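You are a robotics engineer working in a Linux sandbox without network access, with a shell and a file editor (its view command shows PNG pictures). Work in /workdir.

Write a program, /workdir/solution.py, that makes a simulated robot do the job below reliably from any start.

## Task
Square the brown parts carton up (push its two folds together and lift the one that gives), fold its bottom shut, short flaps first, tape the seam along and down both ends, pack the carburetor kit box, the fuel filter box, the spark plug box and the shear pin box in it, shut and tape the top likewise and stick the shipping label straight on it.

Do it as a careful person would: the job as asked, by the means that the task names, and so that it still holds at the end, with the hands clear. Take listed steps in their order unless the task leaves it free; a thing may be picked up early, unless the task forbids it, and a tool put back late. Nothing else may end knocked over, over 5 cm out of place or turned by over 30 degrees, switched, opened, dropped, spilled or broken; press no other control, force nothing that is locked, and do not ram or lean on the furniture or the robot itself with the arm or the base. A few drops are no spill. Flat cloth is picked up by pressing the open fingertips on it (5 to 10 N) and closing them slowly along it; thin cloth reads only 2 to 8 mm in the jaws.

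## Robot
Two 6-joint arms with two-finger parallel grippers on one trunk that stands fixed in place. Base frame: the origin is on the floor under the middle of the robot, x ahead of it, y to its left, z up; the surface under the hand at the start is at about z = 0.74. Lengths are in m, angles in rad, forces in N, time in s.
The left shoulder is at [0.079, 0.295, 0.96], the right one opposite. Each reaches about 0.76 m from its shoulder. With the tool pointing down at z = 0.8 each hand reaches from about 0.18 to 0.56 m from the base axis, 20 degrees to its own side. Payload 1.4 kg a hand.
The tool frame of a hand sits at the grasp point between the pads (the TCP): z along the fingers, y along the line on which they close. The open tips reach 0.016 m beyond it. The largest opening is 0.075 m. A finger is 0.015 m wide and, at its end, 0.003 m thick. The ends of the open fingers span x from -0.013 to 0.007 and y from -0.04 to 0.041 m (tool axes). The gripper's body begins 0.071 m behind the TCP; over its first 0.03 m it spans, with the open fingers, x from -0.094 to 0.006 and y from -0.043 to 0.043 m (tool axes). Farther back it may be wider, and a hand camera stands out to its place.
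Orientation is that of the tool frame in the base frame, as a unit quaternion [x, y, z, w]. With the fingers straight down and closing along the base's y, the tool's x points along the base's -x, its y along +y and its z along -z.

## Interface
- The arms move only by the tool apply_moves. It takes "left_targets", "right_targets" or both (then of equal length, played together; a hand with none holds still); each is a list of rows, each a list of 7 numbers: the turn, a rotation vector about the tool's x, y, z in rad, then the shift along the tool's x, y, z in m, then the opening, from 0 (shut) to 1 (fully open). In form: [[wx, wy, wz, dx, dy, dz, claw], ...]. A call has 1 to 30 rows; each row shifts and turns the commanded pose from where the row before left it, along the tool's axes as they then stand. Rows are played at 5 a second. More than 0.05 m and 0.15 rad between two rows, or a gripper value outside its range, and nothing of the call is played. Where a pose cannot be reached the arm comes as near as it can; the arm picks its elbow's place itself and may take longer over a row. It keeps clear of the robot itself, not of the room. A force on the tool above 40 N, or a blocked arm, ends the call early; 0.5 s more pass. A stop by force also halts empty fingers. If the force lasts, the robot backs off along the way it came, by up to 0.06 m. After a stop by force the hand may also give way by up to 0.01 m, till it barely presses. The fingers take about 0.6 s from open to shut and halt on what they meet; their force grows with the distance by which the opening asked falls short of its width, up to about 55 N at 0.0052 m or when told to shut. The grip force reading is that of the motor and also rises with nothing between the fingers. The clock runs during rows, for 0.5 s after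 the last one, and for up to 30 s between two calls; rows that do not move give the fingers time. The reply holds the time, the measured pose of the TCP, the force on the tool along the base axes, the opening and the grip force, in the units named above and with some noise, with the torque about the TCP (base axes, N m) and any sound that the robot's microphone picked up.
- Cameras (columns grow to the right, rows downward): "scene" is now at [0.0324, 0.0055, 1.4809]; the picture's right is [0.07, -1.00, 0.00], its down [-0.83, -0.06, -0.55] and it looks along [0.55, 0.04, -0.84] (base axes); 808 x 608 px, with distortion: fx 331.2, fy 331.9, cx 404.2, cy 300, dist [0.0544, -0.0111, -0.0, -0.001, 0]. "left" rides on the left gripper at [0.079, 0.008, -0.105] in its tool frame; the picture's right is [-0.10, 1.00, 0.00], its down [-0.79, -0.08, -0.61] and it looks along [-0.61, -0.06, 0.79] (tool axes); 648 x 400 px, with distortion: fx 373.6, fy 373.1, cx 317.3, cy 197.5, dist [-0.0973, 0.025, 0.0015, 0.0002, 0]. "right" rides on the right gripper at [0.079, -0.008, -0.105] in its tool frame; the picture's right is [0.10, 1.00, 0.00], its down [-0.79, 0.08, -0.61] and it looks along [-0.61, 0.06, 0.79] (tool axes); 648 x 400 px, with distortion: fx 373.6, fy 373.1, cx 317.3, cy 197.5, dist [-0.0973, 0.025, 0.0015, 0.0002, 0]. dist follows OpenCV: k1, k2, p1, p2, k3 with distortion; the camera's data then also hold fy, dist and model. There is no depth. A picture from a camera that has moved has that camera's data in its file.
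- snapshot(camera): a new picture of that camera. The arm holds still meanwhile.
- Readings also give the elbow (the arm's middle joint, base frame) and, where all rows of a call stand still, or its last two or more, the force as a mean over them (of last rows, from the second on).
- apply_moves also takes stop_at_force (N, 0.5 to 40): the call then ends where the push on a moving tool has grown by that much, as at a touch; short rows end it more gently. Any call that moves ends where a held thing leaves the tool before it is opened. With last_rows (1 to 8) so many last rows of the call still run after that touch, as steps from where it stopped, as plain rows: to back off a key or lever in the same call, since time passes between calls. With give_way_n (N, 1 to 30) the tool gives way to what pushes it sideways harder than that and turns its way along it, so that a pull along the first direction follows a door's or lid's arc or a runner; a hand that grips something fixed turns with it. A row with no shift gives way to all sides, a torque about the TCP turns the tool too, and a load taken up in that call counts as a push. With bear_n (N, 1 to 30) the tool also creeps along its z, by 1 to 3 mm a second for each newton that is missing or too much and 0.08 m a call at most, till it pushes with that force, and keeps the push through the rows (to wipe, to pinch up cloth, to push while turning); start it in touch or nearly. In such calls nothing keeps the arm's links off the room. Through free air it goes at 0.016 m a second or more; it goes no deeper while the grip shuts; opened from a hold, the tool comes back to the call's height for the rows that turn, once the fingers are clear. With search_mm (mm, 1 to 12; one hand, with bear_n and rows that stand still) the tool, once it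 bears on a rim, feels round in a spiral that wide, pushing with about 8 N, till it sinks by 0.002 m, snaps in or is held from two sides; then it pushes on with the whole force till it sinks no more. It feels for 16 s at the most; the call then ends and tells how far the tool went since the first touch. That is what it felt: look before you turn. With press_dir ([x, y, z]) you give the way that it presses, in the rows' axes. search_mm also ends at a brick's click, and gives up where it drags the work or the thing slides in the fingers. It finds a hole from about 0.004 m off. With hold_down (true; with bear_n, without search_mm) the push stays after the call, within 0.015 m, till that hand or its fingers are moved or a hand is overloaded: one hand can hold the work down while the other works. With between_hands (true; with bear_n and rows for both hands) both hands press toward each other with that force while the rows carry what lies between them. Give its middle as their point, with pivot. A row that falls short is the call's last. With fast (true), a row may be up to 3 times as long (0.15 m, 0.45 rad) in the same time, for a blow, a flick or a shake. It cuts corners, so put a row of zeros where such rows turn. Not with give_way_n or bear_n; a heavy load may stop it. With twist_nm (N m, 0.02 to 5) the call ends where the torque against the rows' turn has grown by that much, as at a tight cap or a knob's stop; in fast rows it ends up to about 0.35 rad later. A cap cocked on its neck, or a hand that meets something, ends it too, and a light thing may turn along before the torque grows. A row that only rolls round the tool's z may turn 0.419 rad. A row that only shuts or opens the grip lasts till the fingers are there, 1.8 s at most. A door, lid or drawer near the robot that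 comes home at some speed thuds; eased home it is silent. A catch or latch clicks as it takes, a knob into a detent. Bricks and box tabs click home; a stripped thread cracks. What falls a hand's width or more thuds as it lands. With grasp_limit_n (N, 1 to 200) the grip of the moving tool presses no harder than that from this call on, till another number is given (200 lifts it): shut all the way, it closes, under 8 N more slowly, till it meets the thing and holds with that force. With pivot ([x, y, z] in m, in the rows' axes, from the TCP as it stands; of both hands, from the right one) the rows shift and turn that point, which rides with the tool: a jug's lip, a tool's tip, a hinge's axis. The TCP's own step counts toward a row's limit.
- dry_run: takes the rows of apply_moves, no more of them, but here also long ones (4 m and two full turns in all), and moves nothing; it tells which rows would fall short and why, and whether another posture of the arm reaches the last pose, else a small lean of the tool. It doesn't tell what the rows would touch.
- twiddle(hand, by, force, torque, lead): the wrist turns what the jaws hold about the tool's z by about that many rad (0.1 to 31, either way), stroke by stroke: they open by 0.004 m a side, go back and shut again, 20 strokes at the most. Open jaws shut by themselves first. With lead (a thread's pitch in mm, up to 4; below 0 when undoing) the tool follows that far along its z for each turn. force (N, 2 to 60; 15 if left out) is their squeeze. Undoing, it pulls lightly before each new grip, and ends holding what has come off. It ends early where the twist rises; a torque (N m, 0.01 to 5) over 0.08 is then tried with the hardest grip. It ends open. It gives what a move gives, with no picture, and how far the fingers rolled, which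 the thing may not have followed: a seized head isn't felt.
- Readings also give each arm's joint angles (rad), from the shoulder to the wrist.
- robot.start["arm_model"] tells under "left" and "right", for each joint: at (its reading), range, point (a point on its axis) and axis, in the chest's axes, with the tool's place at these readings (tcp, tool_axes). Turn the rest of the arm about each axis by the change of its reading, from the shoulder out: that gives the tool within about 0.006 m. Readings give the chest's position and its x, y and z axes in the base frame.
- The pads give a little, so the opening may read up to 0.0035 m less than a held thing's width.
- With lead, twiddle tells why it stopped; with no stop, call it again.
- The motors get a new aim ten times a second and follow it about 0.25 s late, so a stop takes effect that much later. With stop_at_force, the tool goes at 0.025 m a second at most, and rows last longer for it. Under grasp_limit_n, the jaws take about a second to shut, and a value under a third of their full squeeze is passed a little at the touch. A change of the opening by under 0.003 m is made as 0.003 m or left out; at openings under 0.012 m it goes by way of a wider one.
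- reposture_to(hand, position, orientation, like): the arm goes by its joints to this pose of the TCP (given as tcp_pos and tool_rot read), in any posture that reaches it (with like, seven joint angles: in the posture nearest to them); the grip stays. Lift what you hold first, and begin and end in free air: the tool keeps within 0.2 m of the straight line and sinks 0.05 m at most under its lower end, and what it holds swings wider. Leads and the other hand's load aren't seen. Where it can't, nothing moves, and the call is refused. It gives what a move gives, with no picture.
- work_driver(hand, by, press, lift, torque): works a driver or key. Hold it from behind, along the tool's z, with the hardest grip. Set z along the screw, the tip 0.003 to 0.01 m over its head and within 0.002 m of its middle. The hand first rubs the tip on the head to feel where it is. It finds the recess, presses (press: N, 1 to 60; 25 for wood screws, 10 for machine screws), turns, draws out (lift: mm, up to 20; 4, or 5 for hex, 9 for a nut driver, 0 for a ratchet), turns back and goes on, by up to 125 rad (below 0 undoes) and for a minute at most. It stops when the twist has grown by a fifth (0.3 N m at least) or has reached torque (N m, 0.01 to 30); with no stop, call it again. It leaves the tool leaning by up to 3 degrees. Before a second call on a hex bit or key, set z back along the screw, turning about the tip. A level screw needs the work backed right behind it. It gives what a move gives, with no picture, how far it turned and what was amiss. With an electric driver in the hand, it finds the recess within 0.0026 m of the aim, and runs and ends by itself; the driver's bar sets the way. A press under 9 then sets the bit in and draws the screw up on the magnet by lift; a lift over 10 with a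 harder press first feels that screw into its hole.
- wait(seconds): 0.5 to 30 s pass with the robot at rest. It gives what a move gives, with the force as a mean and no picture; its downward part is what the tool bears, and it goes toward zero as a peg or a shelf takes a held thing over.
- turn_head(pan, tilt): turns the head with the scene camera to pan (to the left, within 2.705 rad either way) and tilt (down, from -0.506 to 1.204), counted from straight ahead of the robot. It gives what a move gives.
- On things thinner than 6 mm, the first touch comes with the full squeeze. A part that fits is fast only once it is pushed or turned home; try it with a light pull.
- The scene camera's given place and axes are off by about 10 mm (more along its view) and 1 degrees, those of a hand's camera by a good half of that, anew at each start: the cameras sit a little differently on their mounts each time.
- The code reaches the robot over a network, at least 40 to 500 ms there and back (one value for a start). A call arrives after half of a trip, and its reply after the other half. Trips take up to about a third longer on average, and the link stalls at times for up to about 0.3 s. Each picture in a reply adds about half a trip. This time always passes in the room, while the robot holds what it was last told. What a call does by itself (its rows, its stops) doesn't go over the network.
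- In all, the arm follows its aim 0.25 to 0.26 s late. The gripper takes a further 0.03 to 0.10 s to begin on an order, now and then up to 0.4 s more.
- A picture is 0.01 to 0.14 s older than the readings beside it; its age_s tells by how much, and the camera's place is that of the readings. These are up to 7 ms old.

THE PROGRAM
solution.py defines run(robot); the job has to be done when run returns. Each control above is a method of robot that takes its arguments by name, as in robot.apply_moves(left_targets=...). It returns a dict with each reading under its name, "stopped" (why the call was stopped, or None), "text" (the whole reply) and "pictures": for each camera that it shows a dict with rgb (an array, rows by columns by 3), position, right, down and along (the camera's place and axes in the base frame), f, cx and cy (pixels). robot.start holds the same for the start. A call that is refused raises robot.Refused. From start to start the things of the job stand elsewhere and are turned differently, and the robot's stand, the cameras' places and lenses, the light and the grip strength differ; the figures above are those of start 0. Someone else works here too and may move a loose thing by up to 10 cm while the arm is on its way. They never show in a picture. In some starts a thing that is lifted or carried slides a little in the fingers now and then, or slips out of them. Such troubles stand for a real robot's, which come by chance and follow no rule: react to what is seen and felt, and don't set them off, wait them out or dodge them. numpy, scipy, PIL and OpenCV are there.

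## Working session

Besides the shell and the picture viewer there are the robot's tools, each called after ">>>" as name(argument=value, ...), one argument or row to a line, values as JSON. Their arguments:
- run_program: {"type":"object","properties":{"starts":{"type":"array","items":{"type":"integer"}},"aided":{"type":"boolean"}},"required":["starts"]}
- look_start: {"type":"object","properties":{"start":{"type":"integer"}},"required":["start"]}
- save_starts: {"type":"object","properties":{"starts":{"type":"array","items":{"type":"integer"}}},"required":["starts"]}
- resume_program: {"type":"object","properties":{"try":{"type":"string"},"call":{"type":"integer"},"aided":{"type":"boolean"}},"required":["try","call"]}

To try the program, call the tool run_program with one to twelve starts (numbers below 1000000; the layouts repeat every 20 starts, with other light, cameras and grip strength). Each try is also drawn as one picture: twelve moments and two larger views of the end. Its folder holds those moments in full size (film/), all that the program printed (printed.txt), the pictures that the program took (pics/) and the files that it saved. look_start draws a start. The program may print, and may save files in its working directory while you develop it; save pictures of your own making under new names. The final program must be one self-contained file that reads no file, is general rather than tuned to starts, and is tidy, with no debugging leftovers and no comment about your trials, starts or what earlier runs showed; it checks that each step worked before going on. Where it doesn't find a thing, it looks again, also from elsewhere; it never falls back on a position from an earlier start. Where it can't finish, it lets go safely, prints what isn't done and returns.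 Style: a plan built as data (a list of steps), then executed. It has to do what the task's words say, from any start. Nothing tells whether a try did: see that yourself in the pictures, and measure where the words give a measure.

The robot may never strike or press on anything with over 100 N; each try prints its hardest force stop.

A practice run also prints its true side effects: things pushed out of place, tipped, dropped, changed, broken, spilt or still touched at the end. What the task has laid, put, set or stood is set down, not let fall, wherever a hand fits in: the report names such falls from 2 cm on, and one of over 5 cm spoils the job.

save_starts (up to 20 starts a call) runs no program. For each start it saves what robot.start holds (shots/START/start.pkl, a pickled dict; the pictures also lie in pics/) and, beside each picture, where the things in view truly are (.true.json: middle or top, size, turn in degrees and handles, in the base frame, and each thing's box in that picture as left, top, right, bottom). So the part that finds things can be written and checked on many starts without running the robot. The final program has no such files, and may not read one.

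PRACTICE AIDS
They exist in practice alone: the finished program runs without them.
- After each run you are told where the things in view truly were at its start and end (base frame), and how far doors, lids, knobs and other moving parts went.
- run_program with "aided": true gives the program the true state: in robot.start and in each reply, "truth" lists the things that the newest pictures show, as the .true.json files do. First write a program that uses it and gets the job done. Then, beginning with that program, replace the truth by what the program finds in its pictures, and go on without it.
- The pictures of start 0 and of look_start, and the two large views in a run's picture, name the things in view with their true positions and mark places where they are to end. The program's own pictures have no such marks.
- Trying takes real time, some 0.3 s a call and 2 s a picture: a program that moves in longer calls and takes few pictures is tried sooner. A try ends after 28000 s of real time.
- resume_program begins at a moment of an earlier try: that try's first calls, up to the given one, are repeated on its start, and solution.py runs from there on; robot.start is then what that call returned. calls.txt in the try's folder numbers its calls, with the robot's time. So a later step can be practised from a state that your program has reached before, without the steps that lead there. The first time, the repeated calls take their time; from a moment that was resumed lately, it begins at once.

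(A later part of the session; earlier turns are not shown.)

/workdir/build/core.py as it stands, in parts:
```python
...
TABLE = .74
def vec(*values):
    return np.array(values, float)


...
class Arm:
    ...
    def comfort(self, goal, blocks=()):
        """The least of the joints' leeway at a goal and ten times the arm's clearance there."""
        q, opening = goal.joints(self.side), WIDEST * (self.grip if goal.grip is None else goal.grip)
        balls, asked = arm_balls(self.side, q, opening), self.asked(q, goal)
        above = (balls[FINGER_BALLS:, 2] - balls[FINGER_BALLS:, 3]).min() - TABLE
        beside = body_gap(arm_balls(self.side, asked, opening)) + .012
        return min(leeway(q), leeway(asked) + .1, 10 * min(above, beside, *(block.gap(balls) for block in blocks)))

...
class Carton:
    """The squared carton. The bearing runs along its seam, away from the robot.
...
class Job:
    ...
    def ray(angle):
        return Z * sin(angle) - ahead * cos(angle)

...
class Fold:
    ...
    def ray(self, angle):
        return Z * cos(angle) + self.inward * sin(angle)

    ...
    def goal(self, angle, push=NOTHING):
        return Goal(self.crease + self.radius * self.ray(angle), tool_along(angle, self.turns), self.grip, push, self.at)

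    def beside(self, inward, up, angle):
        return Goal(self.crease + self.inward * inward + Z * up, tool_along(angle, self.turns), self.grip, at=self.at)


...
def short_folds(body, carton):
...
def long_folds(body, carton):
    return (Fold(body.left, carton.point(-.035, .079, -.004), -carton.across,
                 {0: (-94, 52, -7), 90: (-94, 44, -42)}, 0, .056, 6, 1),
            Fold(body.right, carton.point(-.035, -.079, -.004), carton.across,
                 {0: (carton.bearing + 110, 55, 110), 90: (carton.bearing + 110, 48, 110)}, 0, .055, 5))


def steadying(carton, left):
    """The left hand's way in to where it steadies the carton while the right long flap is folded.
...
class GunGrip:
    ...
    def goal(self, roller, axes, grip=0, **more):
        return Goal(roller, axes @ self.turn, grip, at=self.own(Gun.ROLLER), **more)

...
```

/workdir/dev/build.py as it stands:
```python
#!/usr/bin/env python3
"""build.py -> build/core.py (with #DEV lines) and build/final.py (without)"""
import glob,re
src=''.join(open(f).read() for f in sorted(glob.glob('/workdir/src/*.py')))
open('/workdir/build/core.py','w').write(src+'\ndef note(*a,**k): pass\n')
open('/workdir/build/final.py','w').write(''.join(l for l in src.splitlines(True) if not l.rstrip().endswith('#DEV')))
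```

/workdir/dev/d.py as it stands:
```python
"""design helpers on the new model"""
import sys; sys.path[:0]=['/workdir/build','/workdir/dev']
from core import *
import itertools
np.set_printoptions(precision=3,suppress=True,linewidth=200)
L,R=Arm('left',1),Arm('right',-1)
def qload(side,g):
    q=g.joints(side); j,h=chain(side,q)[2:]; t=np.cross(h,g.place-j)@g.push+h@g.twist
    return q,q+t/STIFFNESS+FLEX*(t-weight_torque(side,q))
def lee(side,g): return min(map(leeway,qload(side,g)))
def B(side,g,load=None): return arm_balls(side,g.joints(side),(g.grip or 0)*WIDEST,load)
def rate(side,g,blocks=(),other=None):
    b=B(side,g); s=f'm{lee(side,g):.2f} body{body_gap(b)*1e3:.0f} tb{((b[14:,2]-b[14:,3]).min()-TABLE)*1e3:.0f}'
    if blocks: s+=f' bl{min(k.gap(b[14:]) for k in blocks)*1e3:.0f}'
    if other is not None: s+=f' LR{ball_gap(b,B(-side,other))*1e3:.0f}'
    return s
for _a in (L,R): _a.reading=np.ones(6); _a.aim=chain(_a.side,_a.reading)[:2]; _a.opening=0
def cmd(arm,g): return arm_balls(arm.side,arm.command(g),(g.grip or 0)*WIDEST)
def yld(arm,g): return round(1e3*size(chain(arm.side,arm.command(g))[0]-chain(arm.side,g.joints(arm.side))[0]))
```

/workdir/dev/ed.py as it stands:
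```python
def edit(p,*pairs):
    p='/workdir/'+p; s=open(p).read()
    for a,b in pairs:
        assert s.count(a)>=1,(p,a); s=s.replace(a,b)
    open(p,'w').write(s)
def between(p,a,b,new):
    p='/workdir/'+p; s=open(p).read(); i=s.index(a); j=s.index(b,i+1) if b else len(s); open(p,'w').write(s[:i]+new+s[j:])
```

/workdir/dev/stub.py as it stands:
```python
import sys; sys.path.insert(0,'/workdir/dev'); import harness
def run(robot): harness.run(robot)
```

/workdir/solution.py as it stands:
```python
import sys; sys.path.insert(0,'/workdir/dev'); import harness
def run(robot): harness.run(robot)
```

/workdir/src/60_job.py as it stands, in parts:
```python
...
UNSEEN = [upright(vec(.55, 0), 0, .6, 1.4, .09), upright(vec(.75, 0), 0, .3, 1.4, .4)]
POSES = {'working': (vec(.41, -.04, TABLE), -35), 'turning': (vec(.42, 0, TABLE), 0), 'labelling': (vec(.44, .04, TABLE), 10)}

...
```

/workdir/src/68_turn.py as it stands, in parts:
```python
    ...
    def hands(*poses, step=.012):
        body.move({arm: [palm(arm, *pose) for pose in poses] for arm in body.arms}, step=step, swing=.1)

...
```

```bash
cd /workdir && cat src/66_tape.py src/68_turn.py src/90_plan.py
```

```text
# ---------------------------------------------------------------------------------------------
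# The tape gun
# ---------------------------------------------------------------------------------------------

@dataclass
class GunGrip:
    """A grip on the gun's handle: the fingertips' place and the hand's axes, in the gun's axes."""
    tip: np.ndarray
    turn: np.ndarray

    def own(self, point):
        """A point of the gun in the tool frame."""
        return (point - self.tip) @ self.turn + TIP

    def goal(self, roller, axes, grip=0, **more):
        return Goal(roller, axes @ self.turn, grip, at=self.own(Gun.ROLLER), **more)

    def lying(self, gun, rise=0., grip=0, **more):
        return self.goal(gun.point(Gun.ROLLER + Z * rise), spin(Z, gun.bearing), grip, **more)

    def load(self):
        balls = np.r_[ball_row(-.05 * X, .05 * X, .016, 5), ball_row(vec(.18, -.02, 0), Gun.ROLLER, .024, 3),
                      [[*(Gun.ROLL + .03 * level(angle)), .028] for angle in range(0, 360, 60)]]
        return Load(np.c_[self.own(balls[:, :3]), balls[:, 3]], Gun.WEIGHT, self.own(Gun.BALANCE))


# The gun can be reached as it lies only with the first grip, and can tape only with the second.
TURNING_GRIP = GunGrip(vec(0, 0, -.022), tool(0, 0))
TAPING_GRIP = GunGrip(vec(.05, 0, -.022), tool(0, 8, 180))


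def grip_gun(job, hold):
    """Take the gun by its handle and lift it off the table."""
    body, gun = job.body, job.gun
    right = body.right
    job.find(gun)
    job.travel(right, hold.lying(gun, .07, .8))
    job.confirm(gun)
    body.go(right, hold.lying(gun, .03, .8))
    body.go(right, hold.lying(gun, 0, .8), step=.012)
    body.set_grip(right, 0, grasp_limit_n=200)
    if not .015 < right.opening < .027:
        raise Trouble('the handle of the tape gun is not between the fingers')
    right.load, right.put_back = hold.load(), partial(lay_gun, job, hold, replace(gun))
    job.gun_home = job.gun_home or replace(gun)
    body.go(right, hold.lying(gun, .01), hold.lying(gun, .045), step=.015)
    note('gun', DEV.gun_error(right, hold))  #DEV


def lay_gun(job, hold, spot):
    """Lay the gun down at a spot and take the hand away."""
    body, right = job.body, job.body.right
    body.travel(right, hold.lying(spot, .05), job.blocks(job.gun))
    body.go(right, hold.lying(spot, .01), hold.lying(spot, -.002, bearing_load=False), step=.008)
    here = right.here()
    body.release(right, .8)
    job.gun.place, job.gun.bearing = spot.place, spot.bearing
    body.go(right, here.shifted(Z * .02), right.ease(here.shifted(Z * .09)))
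    job.park(right)


def turning_spot(job):
    """A free spot near its own where the gun, turned crosswise, can be taken with either grip."""
    home, right = job.gun_home, job.body.right
    blocks = job.blocks(job.gun) + [upright(job.poses['working'][0], 0, .3, .36, .01)]
    spots = []
    for ahead in np.arange(-.14, .03, .02):
        for aside in np.arange(-.16, .05, .02):
            for bearing in home.bearing + np.arange(-150, -70, 10):
                roll = home.point(Gun.ROLL + vec(ahead, aside, 0))
                spots.append(Gun(roll - spin(Z, bearing) @ Gun.ROLL, bearing))

    def merit(spot):
        room = min(spot.block().floor_gap(block) for block in blocks)
        if room < 0:
            return room - 1
        reach = min(right.comfort(hold.lying(spot, rise, .8), blocks)
                    for hold in (TURNING_GRIP, TAPING_GRIP) for rise in (0, .07))
        return min(reach, 10 * room, .3) - .3 * size(spot.middle - home.middle)

    return max(spots, key=merit)


def turn_gun(job):
    grip_gun(job, TURNING_GRIP)
    job.gun_spot = job.gun_spot or turning_spot(job)
    lay_gun(job, TURNING_GRIP, job.gun_spot)


def return_gun(job):
    grip_gun(job, TURNING_GRIP)
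    lay_gun(job, TURNING_GRIP, job.gun_home)
    job.find(job.gun)
    if size(job.gun.block().middle - job.gun_home.block().middle) > .025 or abs(
            job.gun.bearing - job.gun_home.bearing) > 15:
        raise Trouble('the tape gun is not back in its place')


class Taping:
    """One run of the gun's roller: up the far end, along the seam and down the near end.

    The roller's place is counted along, across and up from the middle of the carton's upper face.
    `lean` is how far the handle leans toward the robot. Tape is heard to rip off the roll wherever
    it takes, and to snap where it is cut.
    """
    END, RADIUS = Carton.LENGTH / 2 + Carton.BOARD, .013
    WALL, DEPTH = END + RADIUS, -.053

    def __init__(self, job):
        self.job, self.body, self.carton = job, job.body, job.carton
        self.bias = vec(0, -.007, -.011)    # what the roller's place reads too much; the gun settles in the grip
        self.trim = NOTHING                 # added to the commands, to make up for the joints' friction
        self.hold = None                    # the left hand's goal
        self.rips = self.snaps = 0

    def roller(self):
        offset = self.body.right.point(TAPING_GRIP.own(Gun.ROLLER)) - self.carton.point(0, 0, 0)
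        return offset @ spin(Z, self.carton.bearing) - self.bias

    def touching(self, axis, value):
        """The roller touches the carton, so along this axis its place is known."""
        self.bias = self.bias + axis * (self.roller() @ axis - value)

    def goal(self, along, up, lean, ahead=0., down=0.):
        carton = self.carton
        return TAPING_GRIP.goal(carton.point(*(self.bias + self.trim + (along, 0, up))),
                                spin(Z, carton.bearing) @ spin(Y, -lean) @ np.c_[-Z, X, -Y],
                                push=carton.along * ahead - Z * down)

    def roll(self, along, up, lean, ahead=0., down=0., step=.008):
        """Move the roller while it pushes; the left hand pushes back."""
        free = vec(0, 1, down == 0)
        self.trim = self.trim * free
        goals = {self.body.right: [self.goal(along, up, lean, ahead, down)]}
        if self.hold:
            goals[self.body.left] = [replace(self.hold, push=self.hold.push - self.carton.along * ahead * .7)]
        self.body.heard = ''
        self.body.move(goals, step=step)
        self.trim = (self.trim + (vec(0, 0, up) - self.roller()) * free * (0, .7, .5)).clip(-.02, .02)
        self.rips += self.body.heard.count('rip')
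        self.snaps += self.body.heard.count('snap')
        note('roller', self.roller(), DEV.true_roller(self), self.trim[1:])  #DEV

    def straddle(self):
        """The open left hand presses both long flaps shut, near the end that is taped last."""
        body, carton = self.body, self.carton
        press = Goal(carton.point(-.07, 0, 0), tool(carton.bearing, 38), 1)
        self.job.travel(body.left, press.shifted(Z * .09))
        body.go(body.left, press.shifted(Z * .035), press.shifted(Z * .015, push=-8 * Z),
                press.shifted(Z * .008, push=-11 * Z), step=.012)
        self.hold = replace(press, push=-12 * Z, grip=.4)
        body.go(body.left, *[replace(self.hold, grip=grip) for grip in (.9, .8, .7, .6, .5, .4, .4)], step=.012)
        note('straddle', (body.left.point() - press.place) @ spin(Z, carton.bearing))  #DEV

    def start(self):
        """Bring the roller against the far end, and press till the tape takes there."""
        self.body.travel(self.body.right, self.goal(self.WALL + .035, .05, 5), self.job.blocks(self.job.gun))
        self.roll(self.WALL + .03, self.DEPTH + .008, 2, step=.02)
        for along in np.arange(self.WALL + .005, self.WALL - .07, -.012):
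            self.roll(along, self.DEPTH, 2)
            if self.roller()[0] - along > .016:
                break
        else:
            raise Trouble('the roller does not meet the far end of the carton')
        for force in (7, 7, 7.5, 8, 8.5):
            self.touching(X, self.WALL)
            self.roll(self.WALL, self.DEPTH, 2, -force)
            if self.rips:
                return force
            self.bias = self.bias - Y * .003
        raise Trouble('the tape does not take on the far end')

    def far_end(self, force):
        self.touching(X, self.WALL)
        up = self.DEPTH
        while self.roller()[0] > self.WALL - .014:
            up += .01 if up < -.02 else .005
            if up > .045:
                raise Trouble('the roller does not get over the far edge of the carton')
            push = np.interp(self.roller()[2], (-.013, -.005), (force, 3))
            self.roll(self.WALL, up, np.interp(up, (-.03, .03), (2, 10)), -push)
        if self.rips < 2:
            raise Trouble('the tape does not run up the far end')
        self.roll(min(self.roller()[0], .095), self.RADIUS, 12, 0, 7)
        if abs(self.roller()[2] - self.RADIUS) > .018:
            raise Trouble('the roller is not on top of the carton')
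        self.touching(Z, self.RADIUS)
        note('bias', self.bias)  #DEV

    def seam(self):
        body, carton = self.body, self.carton
        for along in (.07, .045, .02):
            if along < self.roller()[0]:
                self.roll(along, self.RADIUS, 13, -1, 7)
        here, self.hold = body.left.here(), None
        body.go(body.left, here, *[here.shifted(spin(Z, carton.bearing) @ step) for step in (
            vec(-.02, 0, .015), vec(-.05, 0, .03), vec(-.06, .05, .05), vec(-.03, .18, .06))], step=.015)
        for along, lean in ((-.01, 14), (-.04, 18), (-.065, 28), (-.085, 40)):
            self.roll(along, self.RADIUS, lean, -1, 7)

    def near_edge(self):
        """The left hand braces the carton while the roller drops over its near edge."""
        body, carton = self.body, self.carton
        brace = Goal(carton.point(.06, 0, 0), tool(-95, 57), 1)
        body.go(body.left, body.left.ease(brace.shifted(carton.across * .08 + Z * .07)), brace.shifted(Z * .025))
        self.hold = replace(brace, push=-9 * Z)
        body.go(body.left, brace, self.hold, step=.012)
        self.roll(-.095, self.RADIUS, 48, 0, 6)
        self.touching(Z, self.RADIUS)
        along = self.roller()[0]
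        while self.roller()[2] > self.RADIUS - .006 and along > -.17:
            along -= .005
            self.roll(along, self.RADIUS, 48, 0, np.interp(along, (-.118, -.106), (3.5, 6)))
        for _ in range(4):
            self.roll(min(-self.WALL, self.roller()[0]), -.018, 48)
            if self.roller()[2] < -.013:
                return
        raise Trouble('the roller does not get down over the near edge of the carton')

    def near_end(self):
        """Roll down the near end, and bring the blade in to cut the tape."""
        body, rips = self.body, self.rips
        self.roll(-self.WALL, -.018, 48, 3)
        for up in (-.018, -.03, -.042, self.DEPTH):
            self.roll(-self.WALL, up, 48, 7)
        torn, depth = self.snaps, self.roller()[2]
        for lean in (40, 32, 24):
            if self.snaps == torn:
                self.roll(-self.WALL, self.DEPTH, lean, 5)
        self.roll(-self.WALL - .03, -.045, 30)
        here, self.hold = body.left.here(), None
        body.go(body.left, here, body.left.ease(here.shifted(self.carton.across * .06 + Z * .06)), step=.02)
        self.job.park(body.left)
        self.roll(-self.WALL - .035, .06, 22, step=.02)
        if torn or self.rips < rips + 2 or depth > -.035:
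            raise Trouble('the tape does not run in one piece down the near end')


def take_gun(job):
    keep_in_place(job)
    grip_gun(job, TAPING_GRIP)


def tape(job):
    run = Taping(job)
    run.straddle()
    job.body.look()  #DEV
    run.far_end(run.start())
    job.body.look()  #DEV
    run.seam()
    job.body.look()  #DEV
    run.near_edge()
    run.near_end()
    job.body.look()  #DEV


def put_gun(job):
    lay_gun(job, TAPING_GRIP, job.gun_spot)
    carton = job.see_carton([90] * 4)
    if not carton.shows_tape(job.view, np.linspace(-.085, .085, 10), carton.point(0, 0, -.003)[2]).all():
        raise Trouble('the tape does not run all along the seam')


# ---------------------------------------------------------------------------------------------
# Carrying the carton between both hands
# ---------------------------------------------------------------------------------------------

def palm(arm, place, bearing, pitch, out=0., squeeze=0., lift=0.):
    """An open hand with the outer face of a finger flat on a long wall of a carton at this place.

    To stand farther `out`, it closes its fingers, which spares it room on its other side.
    """
    outward, closed = level(bearing + 90) * arm.side, max(0, out - .012)
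    return Goal(place + outward * (Carton.WIDTH / 2 + Carton.BOARD + out - closed),
                tool(bearing, pitch) @ spin(X, 18 * arm.side), 1 - 2 * closed / WIDEST,
                Z * lift - outward * squeeze, vec(-.022, -arm.side * .052, -.02))


def carry(job, height, pitch, path):
    """Squeeze the carton between both hands, take it through (place, bearing, pitch) and let go."""
    body, carton = job.body, job.carton
    start = at_height(carton.place, height), carton.bearing

    def hands(*poses, step=.012):
        body.move({arm: [palm(arm, *pose) for pose in poses] for arm in body.arms}, step=step, swing=.1)

    def palms():
        return np.array([arm.point(palm(arm, *start, 0).at) for arm in body.arms])

    for arm in body.arms:
        job.travel(arm, palm(arm, start[0] + Z * .02, start[1], min(pitch, 45), .045))
    hands((*start, pitch, .04), step=.025)
    hands((*start, pitch, .025), (*start, pitch, .012), (*start, pitch, .005), (*start, pitch, 0, 7))
    body.look()  #DEV
    offset = palms().mean(0) - start[0]
    for pose in path[:-1]:
        note('span', size(np.subtract(*palms())))  #DEV
        if not .135 < size(np.subtract(*palms())) < .185:
            raise Trouble('the carton is not between the hands')
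        hands((*pose, 0, 7, .5))
    body.look()  #DEV
    place, bearing, pitch = path[-1]
    carton.place, carton.bearing = at_height(place, TABLE), bearing
    place = place + at_height(place + offset - palms().mean(0), 0).clip(-.015, .015)
    note('lag', offset, place - path[-1][0])  #DEV
    hands((place + Z * .015, bearing, pitch, 0, 7, .5), (place - Z * .006, bearing, pitch, 0, 7))
    hands((place, bearing, pitch, .012), (place, bearing, pitch, .045))
    hands((place + Z * .02, bearing, max(pitch, 16), .045), step=.025)


def shift_carton(job, purpose):
    """Bring the carton to its pose for a purpose."""
    (place, bearing), carton = job.poses[purpose], job.see_carton()
    height = max(carton.middle[2] + .008, TABLE + .082)
    carry(job, height, 16, [(at_height(carton.place + (place - carton.place) * share, height + .018 * (share < 1)),
                             carton.bearing + (bearing - carton.bearing) * share, 16) for share in (0, .5, .99, 1)])
    job.park()
    job.see_carton()


def keep_in_place(job, purpose='working', distance=.025, angles=(-4, 9)):
    """Find the carton, and bring it back to its pose if it has strayed."""
    (place, bearing), carton = job.poses[purpose], job.see_carton()
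    if size(carton.place - place) > distance or not angles[0] < carton.bearing - bearing < angles[1]:
        shift_carton(job, purpose)
    return carton


def count_quarters(job):
    """See how far the carton has been tipped. Its outline hardly tells, but the tape on its upper face does."""
    carton = job.carton
    carton.quarters = 2
    middle, far = job.see_carton([0] * 4).shows_tape(job.view, (-.03, .075), TABLE + .183)
    carton.quarters, carton.flaps = (0, np.full(4, 90.)) if middle else (1 if far else 2, np.zeros(4))
    return carton.quarters


def quarter_turn(job, quarters):
    """Tip the carton a quarter turn away from the robot, in the air."""
    if count_quarters(job) >= quarters:
        return
    (place, bearing), carton = job.poses['turning'], keep_in_place(job, 'turning', .045, (-12, 12))
    low, high, end = ((.865, .925, .849), (.86, .90, .80))[carton.quarters]
    path = [(at_height(carton.place, (low + high) / 2), carton.bearing, 68)]
    path += [(at_height(place, high), bearing, pitch) for pitch in (56, 37, 19, 0)]
    carry(job, low, 68, path + [(at_height(place, end), bearing, -17)])
    job.park()
    if count_quarters(job) < quarters:
        raise Trouble('the carton has swung back between the hands')


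# ---------------------------------------------------------------------------------------------
# The plan
# ---------------------------------------------------------------------------------------------

@dataclass
class Step:
    """After trouble in a step, the job is taken up again `back` steps earlier."""
    what: str
    do: callable
    arguments: tuple = ()
    back: int = 0


def shutting(end, *bends):
    return [Step(f'fold the short {end} flaps', fold_short_flaps, (bends,)),
            Step(f'fold the long {end} flaps', fold_long_flaps, back=1)]


def taping(end):
    return [Step(f'take the tape gun for the {end}', take_gun), Step(f'tape the {end}', tape, back=1),
            Step(f'lay the gun down and check the {end} tape', put_gun, back=2)]


PLAN = [
    Step('look round', survey),
    Step('move the boxes out of the way', clear_work_area),
    Step('raise a flap of the flat carton', raise_flap),
    Step('take the carton by that flap', pinch_flap, back=1),
    Step('square the carton', unfold, back=2),
    Step('stand it bottom up', stand_up, back=3),
    *shutting('bottom', 140, 140),
    Step('turn the tape gun round', turn_gun),
    *taping('bottom'),
    Step('bring the carton to the middle', shift_carton, ('turning',)),
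    Step('tip it on its end', quarter_turn, (1,)),
    Step('tip it upright', quarter_turn, (2,)),
    Step('bring it back for packing', shift_carton, ('working',)),
    Step('spread the near top flap', spread_near_flap),
    *[Step(f'pack the {box.name}', pack, (number,)) for number, box in enumerate(boxes())],
    *shutting('top', 128, 138),
    *taping('top'),
    Step('put the tape gun back', return_gun),
    Step('turn the carton for the label', shift_carton, ('labelling',)),
    Step('take the label', take_label),
    Step('lay the label on the carton', lay_label, back=1),
    Step('press the label on', press_label),
]
ATTEMPTS = 4


def withdraw(job, arm):
    """Stop pushing and lift a hand off the work."""
    if arm.load and arm.opening < .01:
        arm.load = arm.put_back = None
    here = arm.here()
    lifted = [arm.ease(here.shifted(Z * rise), .1) for rise in (.03, .08)]
    job.body.go(arm, here, *[goal for goal in lifted if leeway(goal.joints(arm.side)) > 0], step=.02)
    job.body.reset_aim(arm)


def set_aside(job, arm):
    if arm.put_back:
        arm.put_back()
    job.park(arm)


def let_go(job):
    """Set down what the hands hold and take them out of the way; tells whether that worked."""
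    for _ in range(ATTEMPTS):
        troubles = []
        for action in (withdraw, set_aside):
            for arm in sorted(job.body.arms, key=lambda arm: bool(arm.put_back)):
                try:
                    action(job, arm)
                except Trouble as trouble:
                    troubles.append(trouble)
                    print(f'While letting go: {trouble}.')
        if not troubles:
            return True
    return False


def carry_out(job, number, troubles):
    """Do a step; returns the number of the next one, or None if the job cannot go on."""
    step = PLAN[number]
    try:
        step.do(job, *step.arguments)
        return number + 1
    except Trouble as trouble:
        print(f'Trying to {step.what}: {trouble}.')
        DEV.trouble(trouble)  #DEV
    troubles[number] += 1
    if let_go(job) and troubles[number] < ATTEMPTS:
        return number - step.back
    print('Not done:', '; '.join(step.what for step in PLAN[number:]) + '.')
    return None


def run(robot):
    job, troubles, number = Job(Body(robot)), Counter(), 0
    while number is not None and number < len(PLAN):
        number = carry_out(job, number, troubles)
    if number is not None:
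        print('The carton is packed, taped and labelled.')
```

```bash
cd /workdir && cat > /tmp/ws2.py <<'E'
from d import *
import core
class B_: left,right=L,R
for x,y,b in ((.41,-.04,-35),(.41,-.04,-27),(.435,-.04,-27),(.41,.02,-27),(.41,.02,-35),(.385,-.065,-38)):
    c=Carton(vec(x,y,TABLE),b,np.zeros(4),2)
    n,f=short_folds(B_,c)
    print(x,y,b)
    print('  nearL',[round(100*L.comfort(n.goal(a,5*n.ray(a+90)))) for a in (-30,0,45,90,120,142)],round(100*L.comfort(n.beside(-.07,.11,-45))))
    print('  farR ',[round(100*R.comfort(f.goal(a,5*f.ray(a+90)))) for a in (-30,0,45,90,120,142)],round(100*R.comfort(f.beside(-.05,.11,-45))))
    for q in (0,2):
      c.quarters=q
      l,r=long_folds(B_,c); over,near,st=steadying(c,l)
      print('  q',q,'L over',round(100*L.comfort(over)),round(100*L.comfort(l.beside(-.035,.12,0))),'st',round(100*L.comfort(st)),'l',[round(100*L.comfort(l.goal(a,6*l.ray(a+90)))) for a in (0,45,88)],
          'R over',round(100*R.comfort(r.beside(-.06,.12,0))),'r',[round(100*R.comfort(r.goal(a,6*r.ray(a+90)))) for a in (-25,0,45,88)],round(100*R.comfort(r.goal(90,-8*Z))))
E
dev/py /tmp/ws2.py
```

```text
0.41 -0.04 -35
  nearL [81, 88, 108, 57, 40, 34] 77
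  farR  [69, 66, 75, 46, 66, 72] 62
  q 0 L over 16 16 st 67 l [57, 67, 77] R over 63 r [67, 71, 81, 87] 88
  q 2 L over 49 47 st 95 l [67, 78, 85] R over 63 r [59, 65, 76, 80] 80
0.41 -0.04 -27
  nearL [87, 85, 104, 44, 26, 21] 84
  farR  [55, 37, 58, 24, 50, 58] 30
  q 0 L over 20 20 st 68 l [60, 69, 79] R over 39 r [60, 62, 72, 79] 79
  q 2 L over 48 51 st 93 l [68, 78, 85] R over 58 r [60, 62, 72, 79] 79
0.435 -0.04 -27
  nearL [92, 84, 104, 65, 48, 42] 87
  farR  [40, 19, 47, 7, 38, 48] -16
  q 0 L over 11 11 st 63 l [53, 62, 71] R over 40 r [60, 62, 71, 78] 79
  q 2 L over 45 43 st 91 l [67, 77, 84] R over 58 r [60, 62, 71, 78] 79
0.41 0.02 -27
  nearL [69, 89, 100, 44, 25, 20] 69
  farR  [68, 50, 67, 25, 49, 56] 33
  q 0 L over 0 0 st 51 l [42, 57, 70] R over 64 r [68, 71, 80, 86] 87
  q 2 L over 53 31 st 95 l [64, 73, 81] R over 64 r [68, 71, 80, 86] 87
0.41 0.02 -35
  nearL [65, 91, 98, 56, 38, 33] 49
  farR  [74, 70, 79, 50, 67, 71] 74
  q 0 L over -3 -3 st 49 l [40, 55, 68] R over 74 r [75, 79, 75, 75] 75
  q 2 L over 54 28 st 100 l [64, 73, 80] R over 67 r [59, 67, 75, 75] 75
0.385 -0.065 -38
  nearL [82, 87, 102, 42, 24, 20] 78
  farR  [69, 66, 75, 58, 77, 83] 70
  q 0 L over 30 30 st 71 l [69, 77, 85] R over 54 r [64, 69, 76, 76] 76
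  q 2 L over 49 60 st 95 l [70, 81, 88] R over 61 r [45, 50, 60, 63] 63
```

```bash
cd /workdir; cat src/72_label.py
```

```text
# ---------------------------------------------------------------------------------------------
# The label
# ---------------------------------------------------------------------------------------------

LABEL_ASIDE = .031      # the label goes on the left half of the top, as the leaflet shows


@dataclass
class LabelGrip:
    """A pinch on the label's end: the hand's bearing against the label, and the fingertips' place."""
    skew: float
    depth: float = .016
    aside: float = 0.
    droop: float = 14.

    def goal(self, place, bearing, pitch, gap=0.):
        """The label's pinched end, pitched down, has its centre line at this place."""
        axes = spin(Z, bearing) @ spin(Y, pitch)
        return Goal(place + axes[:, 1] * self.aside, axes @ tool(self.skew, 90, -90), gap / WIDEST)

    def shape(self, tip, turn):
        """The strips of the label, as it hangs from the fingers."""
        axes = turn @ tool(self.skew, 90, -90).T
        free, side = Label.LENGTH - self.depth, axes[:, 1] * Label.WIDTH / 2
        steps = [-self.depth * X, *(spin(Y, share * self.droop) @ X * free / 3 for share in (.6, 1, 1.15))]
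        line = tip - axes[:, 1] * self.aside + np.r_[[steps[0], NOTHING], np.cumsum(steps[1:], 0)] @ axes.T
        return [np.array([a - side, a + side, b + side, b - side]) for a, b in zip(line, line[1:])]


def under_label(label, skew, tilt, along, up, gap):
    """The hand with its lower fingertip so far in from the label's free edge, and so far above it."""
    return Goal(label.place + level(label.bearing) * (along - Label.LENGTH / 2) + Z * up,
                tool(label.bearing + skew, tilt, -90), gap / WIDEST, at=vec(0, gap / 2, TIP[2]))


def take_label(job):
    """Pinch the label's overhanging end by its faces and peel it off the feeder."""
    body, label, right = job.body, job.label, job.body.right
    job.find(label)
    blocks = [block.grown(-.008) for block in job.blocks(label)[:-1]]

    def merit(grip):
        ease = min(right.comfort(under_label(label, *grip, along, up, .034), blocks)
                   for along, up in ((.016, -.013), (-.02, -.013), (-.02, .06)))
        return min(ease, .2) - .003 * abs(grip[0]) - .002 * abs(grip[1] - 50)

    skew, tilt = max(((skew, tilt) for skew in (0, -10, -20, 10, 20) for tilt in (32, 40, 50, 60, 70)), key=merit)
    job.travel(right, under_label(label, skew, tilt, -.04, .03, .034).shifted(level(label.bearing - 90) * .02))
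    body.wait(.5)
    seen = replace(label)
    fit = seen.refine(body.look(right))
    note('label', skew, tilt, seen.place - label.place, seen.bearing - label.bearing, round(fit.quality * 100))  #DEV
    if fit.quality < .5 or size(seen.place - label.place) > .02:
        raise Trouble('the label is not where it was')
    label.place = seen.place
    below = .004 + .011 * cos(tilt) / sin(tilt)
    trim = body.creep(right, *[under_label(label, skew, tilt, along, up, .034) for along, up in (
        (-.025, -.005), (-.012, -below), (0, -below), (.008, -below), (.016, -below))])
    body.look(right)  #DEV
    body.go(right, *[under_label(label, skew, tilt, .018, up, gap).shifted(trim) for up, gap in (
        (-.6 * below, .026), (-.003, .018), (0, .01), (.002, 0), (.002, 0), (.002, 0))], grasp_limit_n=200)
    body.look(right)  #DEV
    body.go(right, *[under_label(label, skew, tilt, along, up, 0) for along, up in (
        (.012, .018), (0, .035), (-.02, .06), (-.03, .1))], step=.008)
    body.go(right, right.ease(under_label(label, skew, 65, -.02, .15, 0)))
    job.label_grip, right.put_back = LabelGrip(skew), partial(return_label, job, skew, tilt)


def return_label(job, skew, tilt):
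    body, right = job.body, job.body.right
    over, down, away = (under_label(job.label, skew, tilt, *spot) for spot in ((0, .1, 0), (.016, .003, 0), (-.04, 0, .02)))
    job.travel(right, over)
    body.go(right, down, step=.008)
    body.release(right, away.grip)
    body.go(right, away, step=.008)


def see_label_grip(job):
    """How the label truly sits in the fingers."""
    right, view = job.body.right, job.body.look()
    fit = Fit(view, Label.evidence(view), lambda values: LabelGrip(*values).shape(right.point(), right.turn()),
              [np.add(astuple(job.label_grip), (turn, 0, 0, 0)) for turn in (-12, 0, 12)],
              (4, .004, .004, 4), hidden(view))
    note('held', fit.values[[0, 3]], fit.values[1:3], round(fit.quality * 100), round(fit.seen * 100), DEV.label(job))  #DEV
    if fit.quality < .6:
        raise Trouble('the label is not in the fingers')
    job.label_grip = LabelGrip(*fit.values)


def lay_label(job):
    """Lay the label's free end on the carton, pin it there, and draw the fingers from the other end."""
    body, carton = job.body, job.carton
    left, right = body.arms

    def held(up, pitch, gap=0., back=0.):
        free = Label.LENGTH - job.label_grip.depth
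        along = Label.LENGTH / 2 - math.sqrt(free ** 2 - min(up, .045) ** 2) - back
        return job.label_grip.goal(carton.point(along, LABEL_ASIDE, up - .003), carton.bearing, pitch, gap)

    job.travel(right, held(.12, 15))
    for _ in range(2):
        body.go(right, held(.065, 8))
        body.wait(.5)
        see_label_grip(job)
    trim = body.creep(right, *[held(up, pitch) for up, pitch in ((.058, 12), (.05, 18), (.035, 24))])
    right.put_back = None
    body.go(right, *[held(up, 24).shifted(at_height(trim, 0)) for up in (.025, .015, .007)], step=.006)
    body.look()  #DEV
    pin = Goal(carton.point(.035, LABEL_ASIDE, -.003), tool(carton.bearing - 80, 38), .35)
    job.travel(left, pin.shifted(Z * .05))
    body.go(left, pin.shifted(Z * .01), replace(pin, push=-6 * Z), step=.01)
    body.go(right, *[held(up, 24, .01, back) for up, back in (
        (.011, 0), (.011, 0), (.011, 0), (.012, .01), (.015, .025), (.02, .04))], step=.006)
    body.look(right)  #DEV
    body.go(right, held(.06, 30, .01, .04).shifted(-carton.across * .06))
    body.go(left, pin, pin.shifted(Z * .04))
    job.park(right)
    note('laid', DEV.label(job))  #DEV


def press_label(job):
    """Press the label on, strip by strip, and check that it lies straight on the top."""
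    body, carton, left = job.body, job.carton, job.body.left
    spots = [Goal(carton.point(along, LABEL_ASIDE, -.003), tool(carton.bearing - 10, 30), grip)
             for grip, way in ((.75, 1), (.25, -1)) for along in np.linspace(.046, -.046, 6) * way]
    job.travel(left, spots[0].shifted(Z * .04))
    for spot in spots:
        body.go(left, spot.shifted(Z * .012), spot, *[replace(spot, push=-7 * Z)] * 3, spot, spot.shifted(Z * .015),
                step=.015)
    body.go(left, spots[-1].shifted(Z * .05))
    job.park()
    job.see_carton()
    stuck = Label(carton.point(0, LABEL_ASIDE, 0), carton.bearing, carton.point(0, 0, -.003)[2])
    fit = stuck.refine(job.view)
    along, across, _ = np.abs((stuck.place - carton.place) @ spin(Z, carton.bearing))
    note('stuck', float(along), float(across), float(stuck.bearing - carton.bearing), round(fit.quality * 100), DEV.label(job))  #DEV
    if fit.quality < .7 or along > .045 or across > .043 or abs(stuck.bearing - carton.bearing) > 8:
        raise Trouble('the label does not lie straight on the top')
```

```bash
cd /workdir && dev/py <<'E'
from ed import *
edit('src/60_job.py',("(vec(.41, -.04, TABLE), -35)","(vec(.41, -.04, TABLE), -33)"))
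edit('src/68_turn.py',("angles=(-4, 9)","angles=(-4, 8)"),
 ("def carry(job, height, pitch, path):","def carry(job, height, pitch, path, squeeze=7):"),
 ("(*start, pitch, 0, 7))","(*start, pitch, 0, squeeze))"),
 ("hands((*pose, 0, 7, .5))","hands((*pose, 0, squeeze, .5))"),
 ("hands((place + Z * .015, bearing, pitch, 0, 7, .5), (place - Z * .006, bearing, pitch, 0, 7))","hands((place + Z * .015, bearing, pitch, 0, squeeze, .5), (place - Z * .006, bearing, pitch, 0, squeeze))"),
 ("bearing, -17)])","bearing, -17)], 9)"))
E
python3 dev/build.py && cp dev/stub.py solution.py && grep -n "GAP" runs/081_start11/log.txt | tail -5; grep -n "GAP" runs/081_start19/log.txt | tail -5; grep -n "== 28" runs/081_start1[19]/log.txt
```

```text
1112:    GAP r gun5
1115:    GAP r gun-3
1118:    GAP r gun1
1121:    GAP r gun3
1124:    GAP r gun3
1231:    GAP r gun6
1234:    GAP r gun-2
1237:    GAP r gun4
1240:    GAP r gun2
1243:    GAP r gun4
runs/081_start11/log.txt:1104:== 28 take the label (call 712, t 1158)
runs/081_start19/log.txt:1223:== 28 take the label (call 759, t 1326)
```

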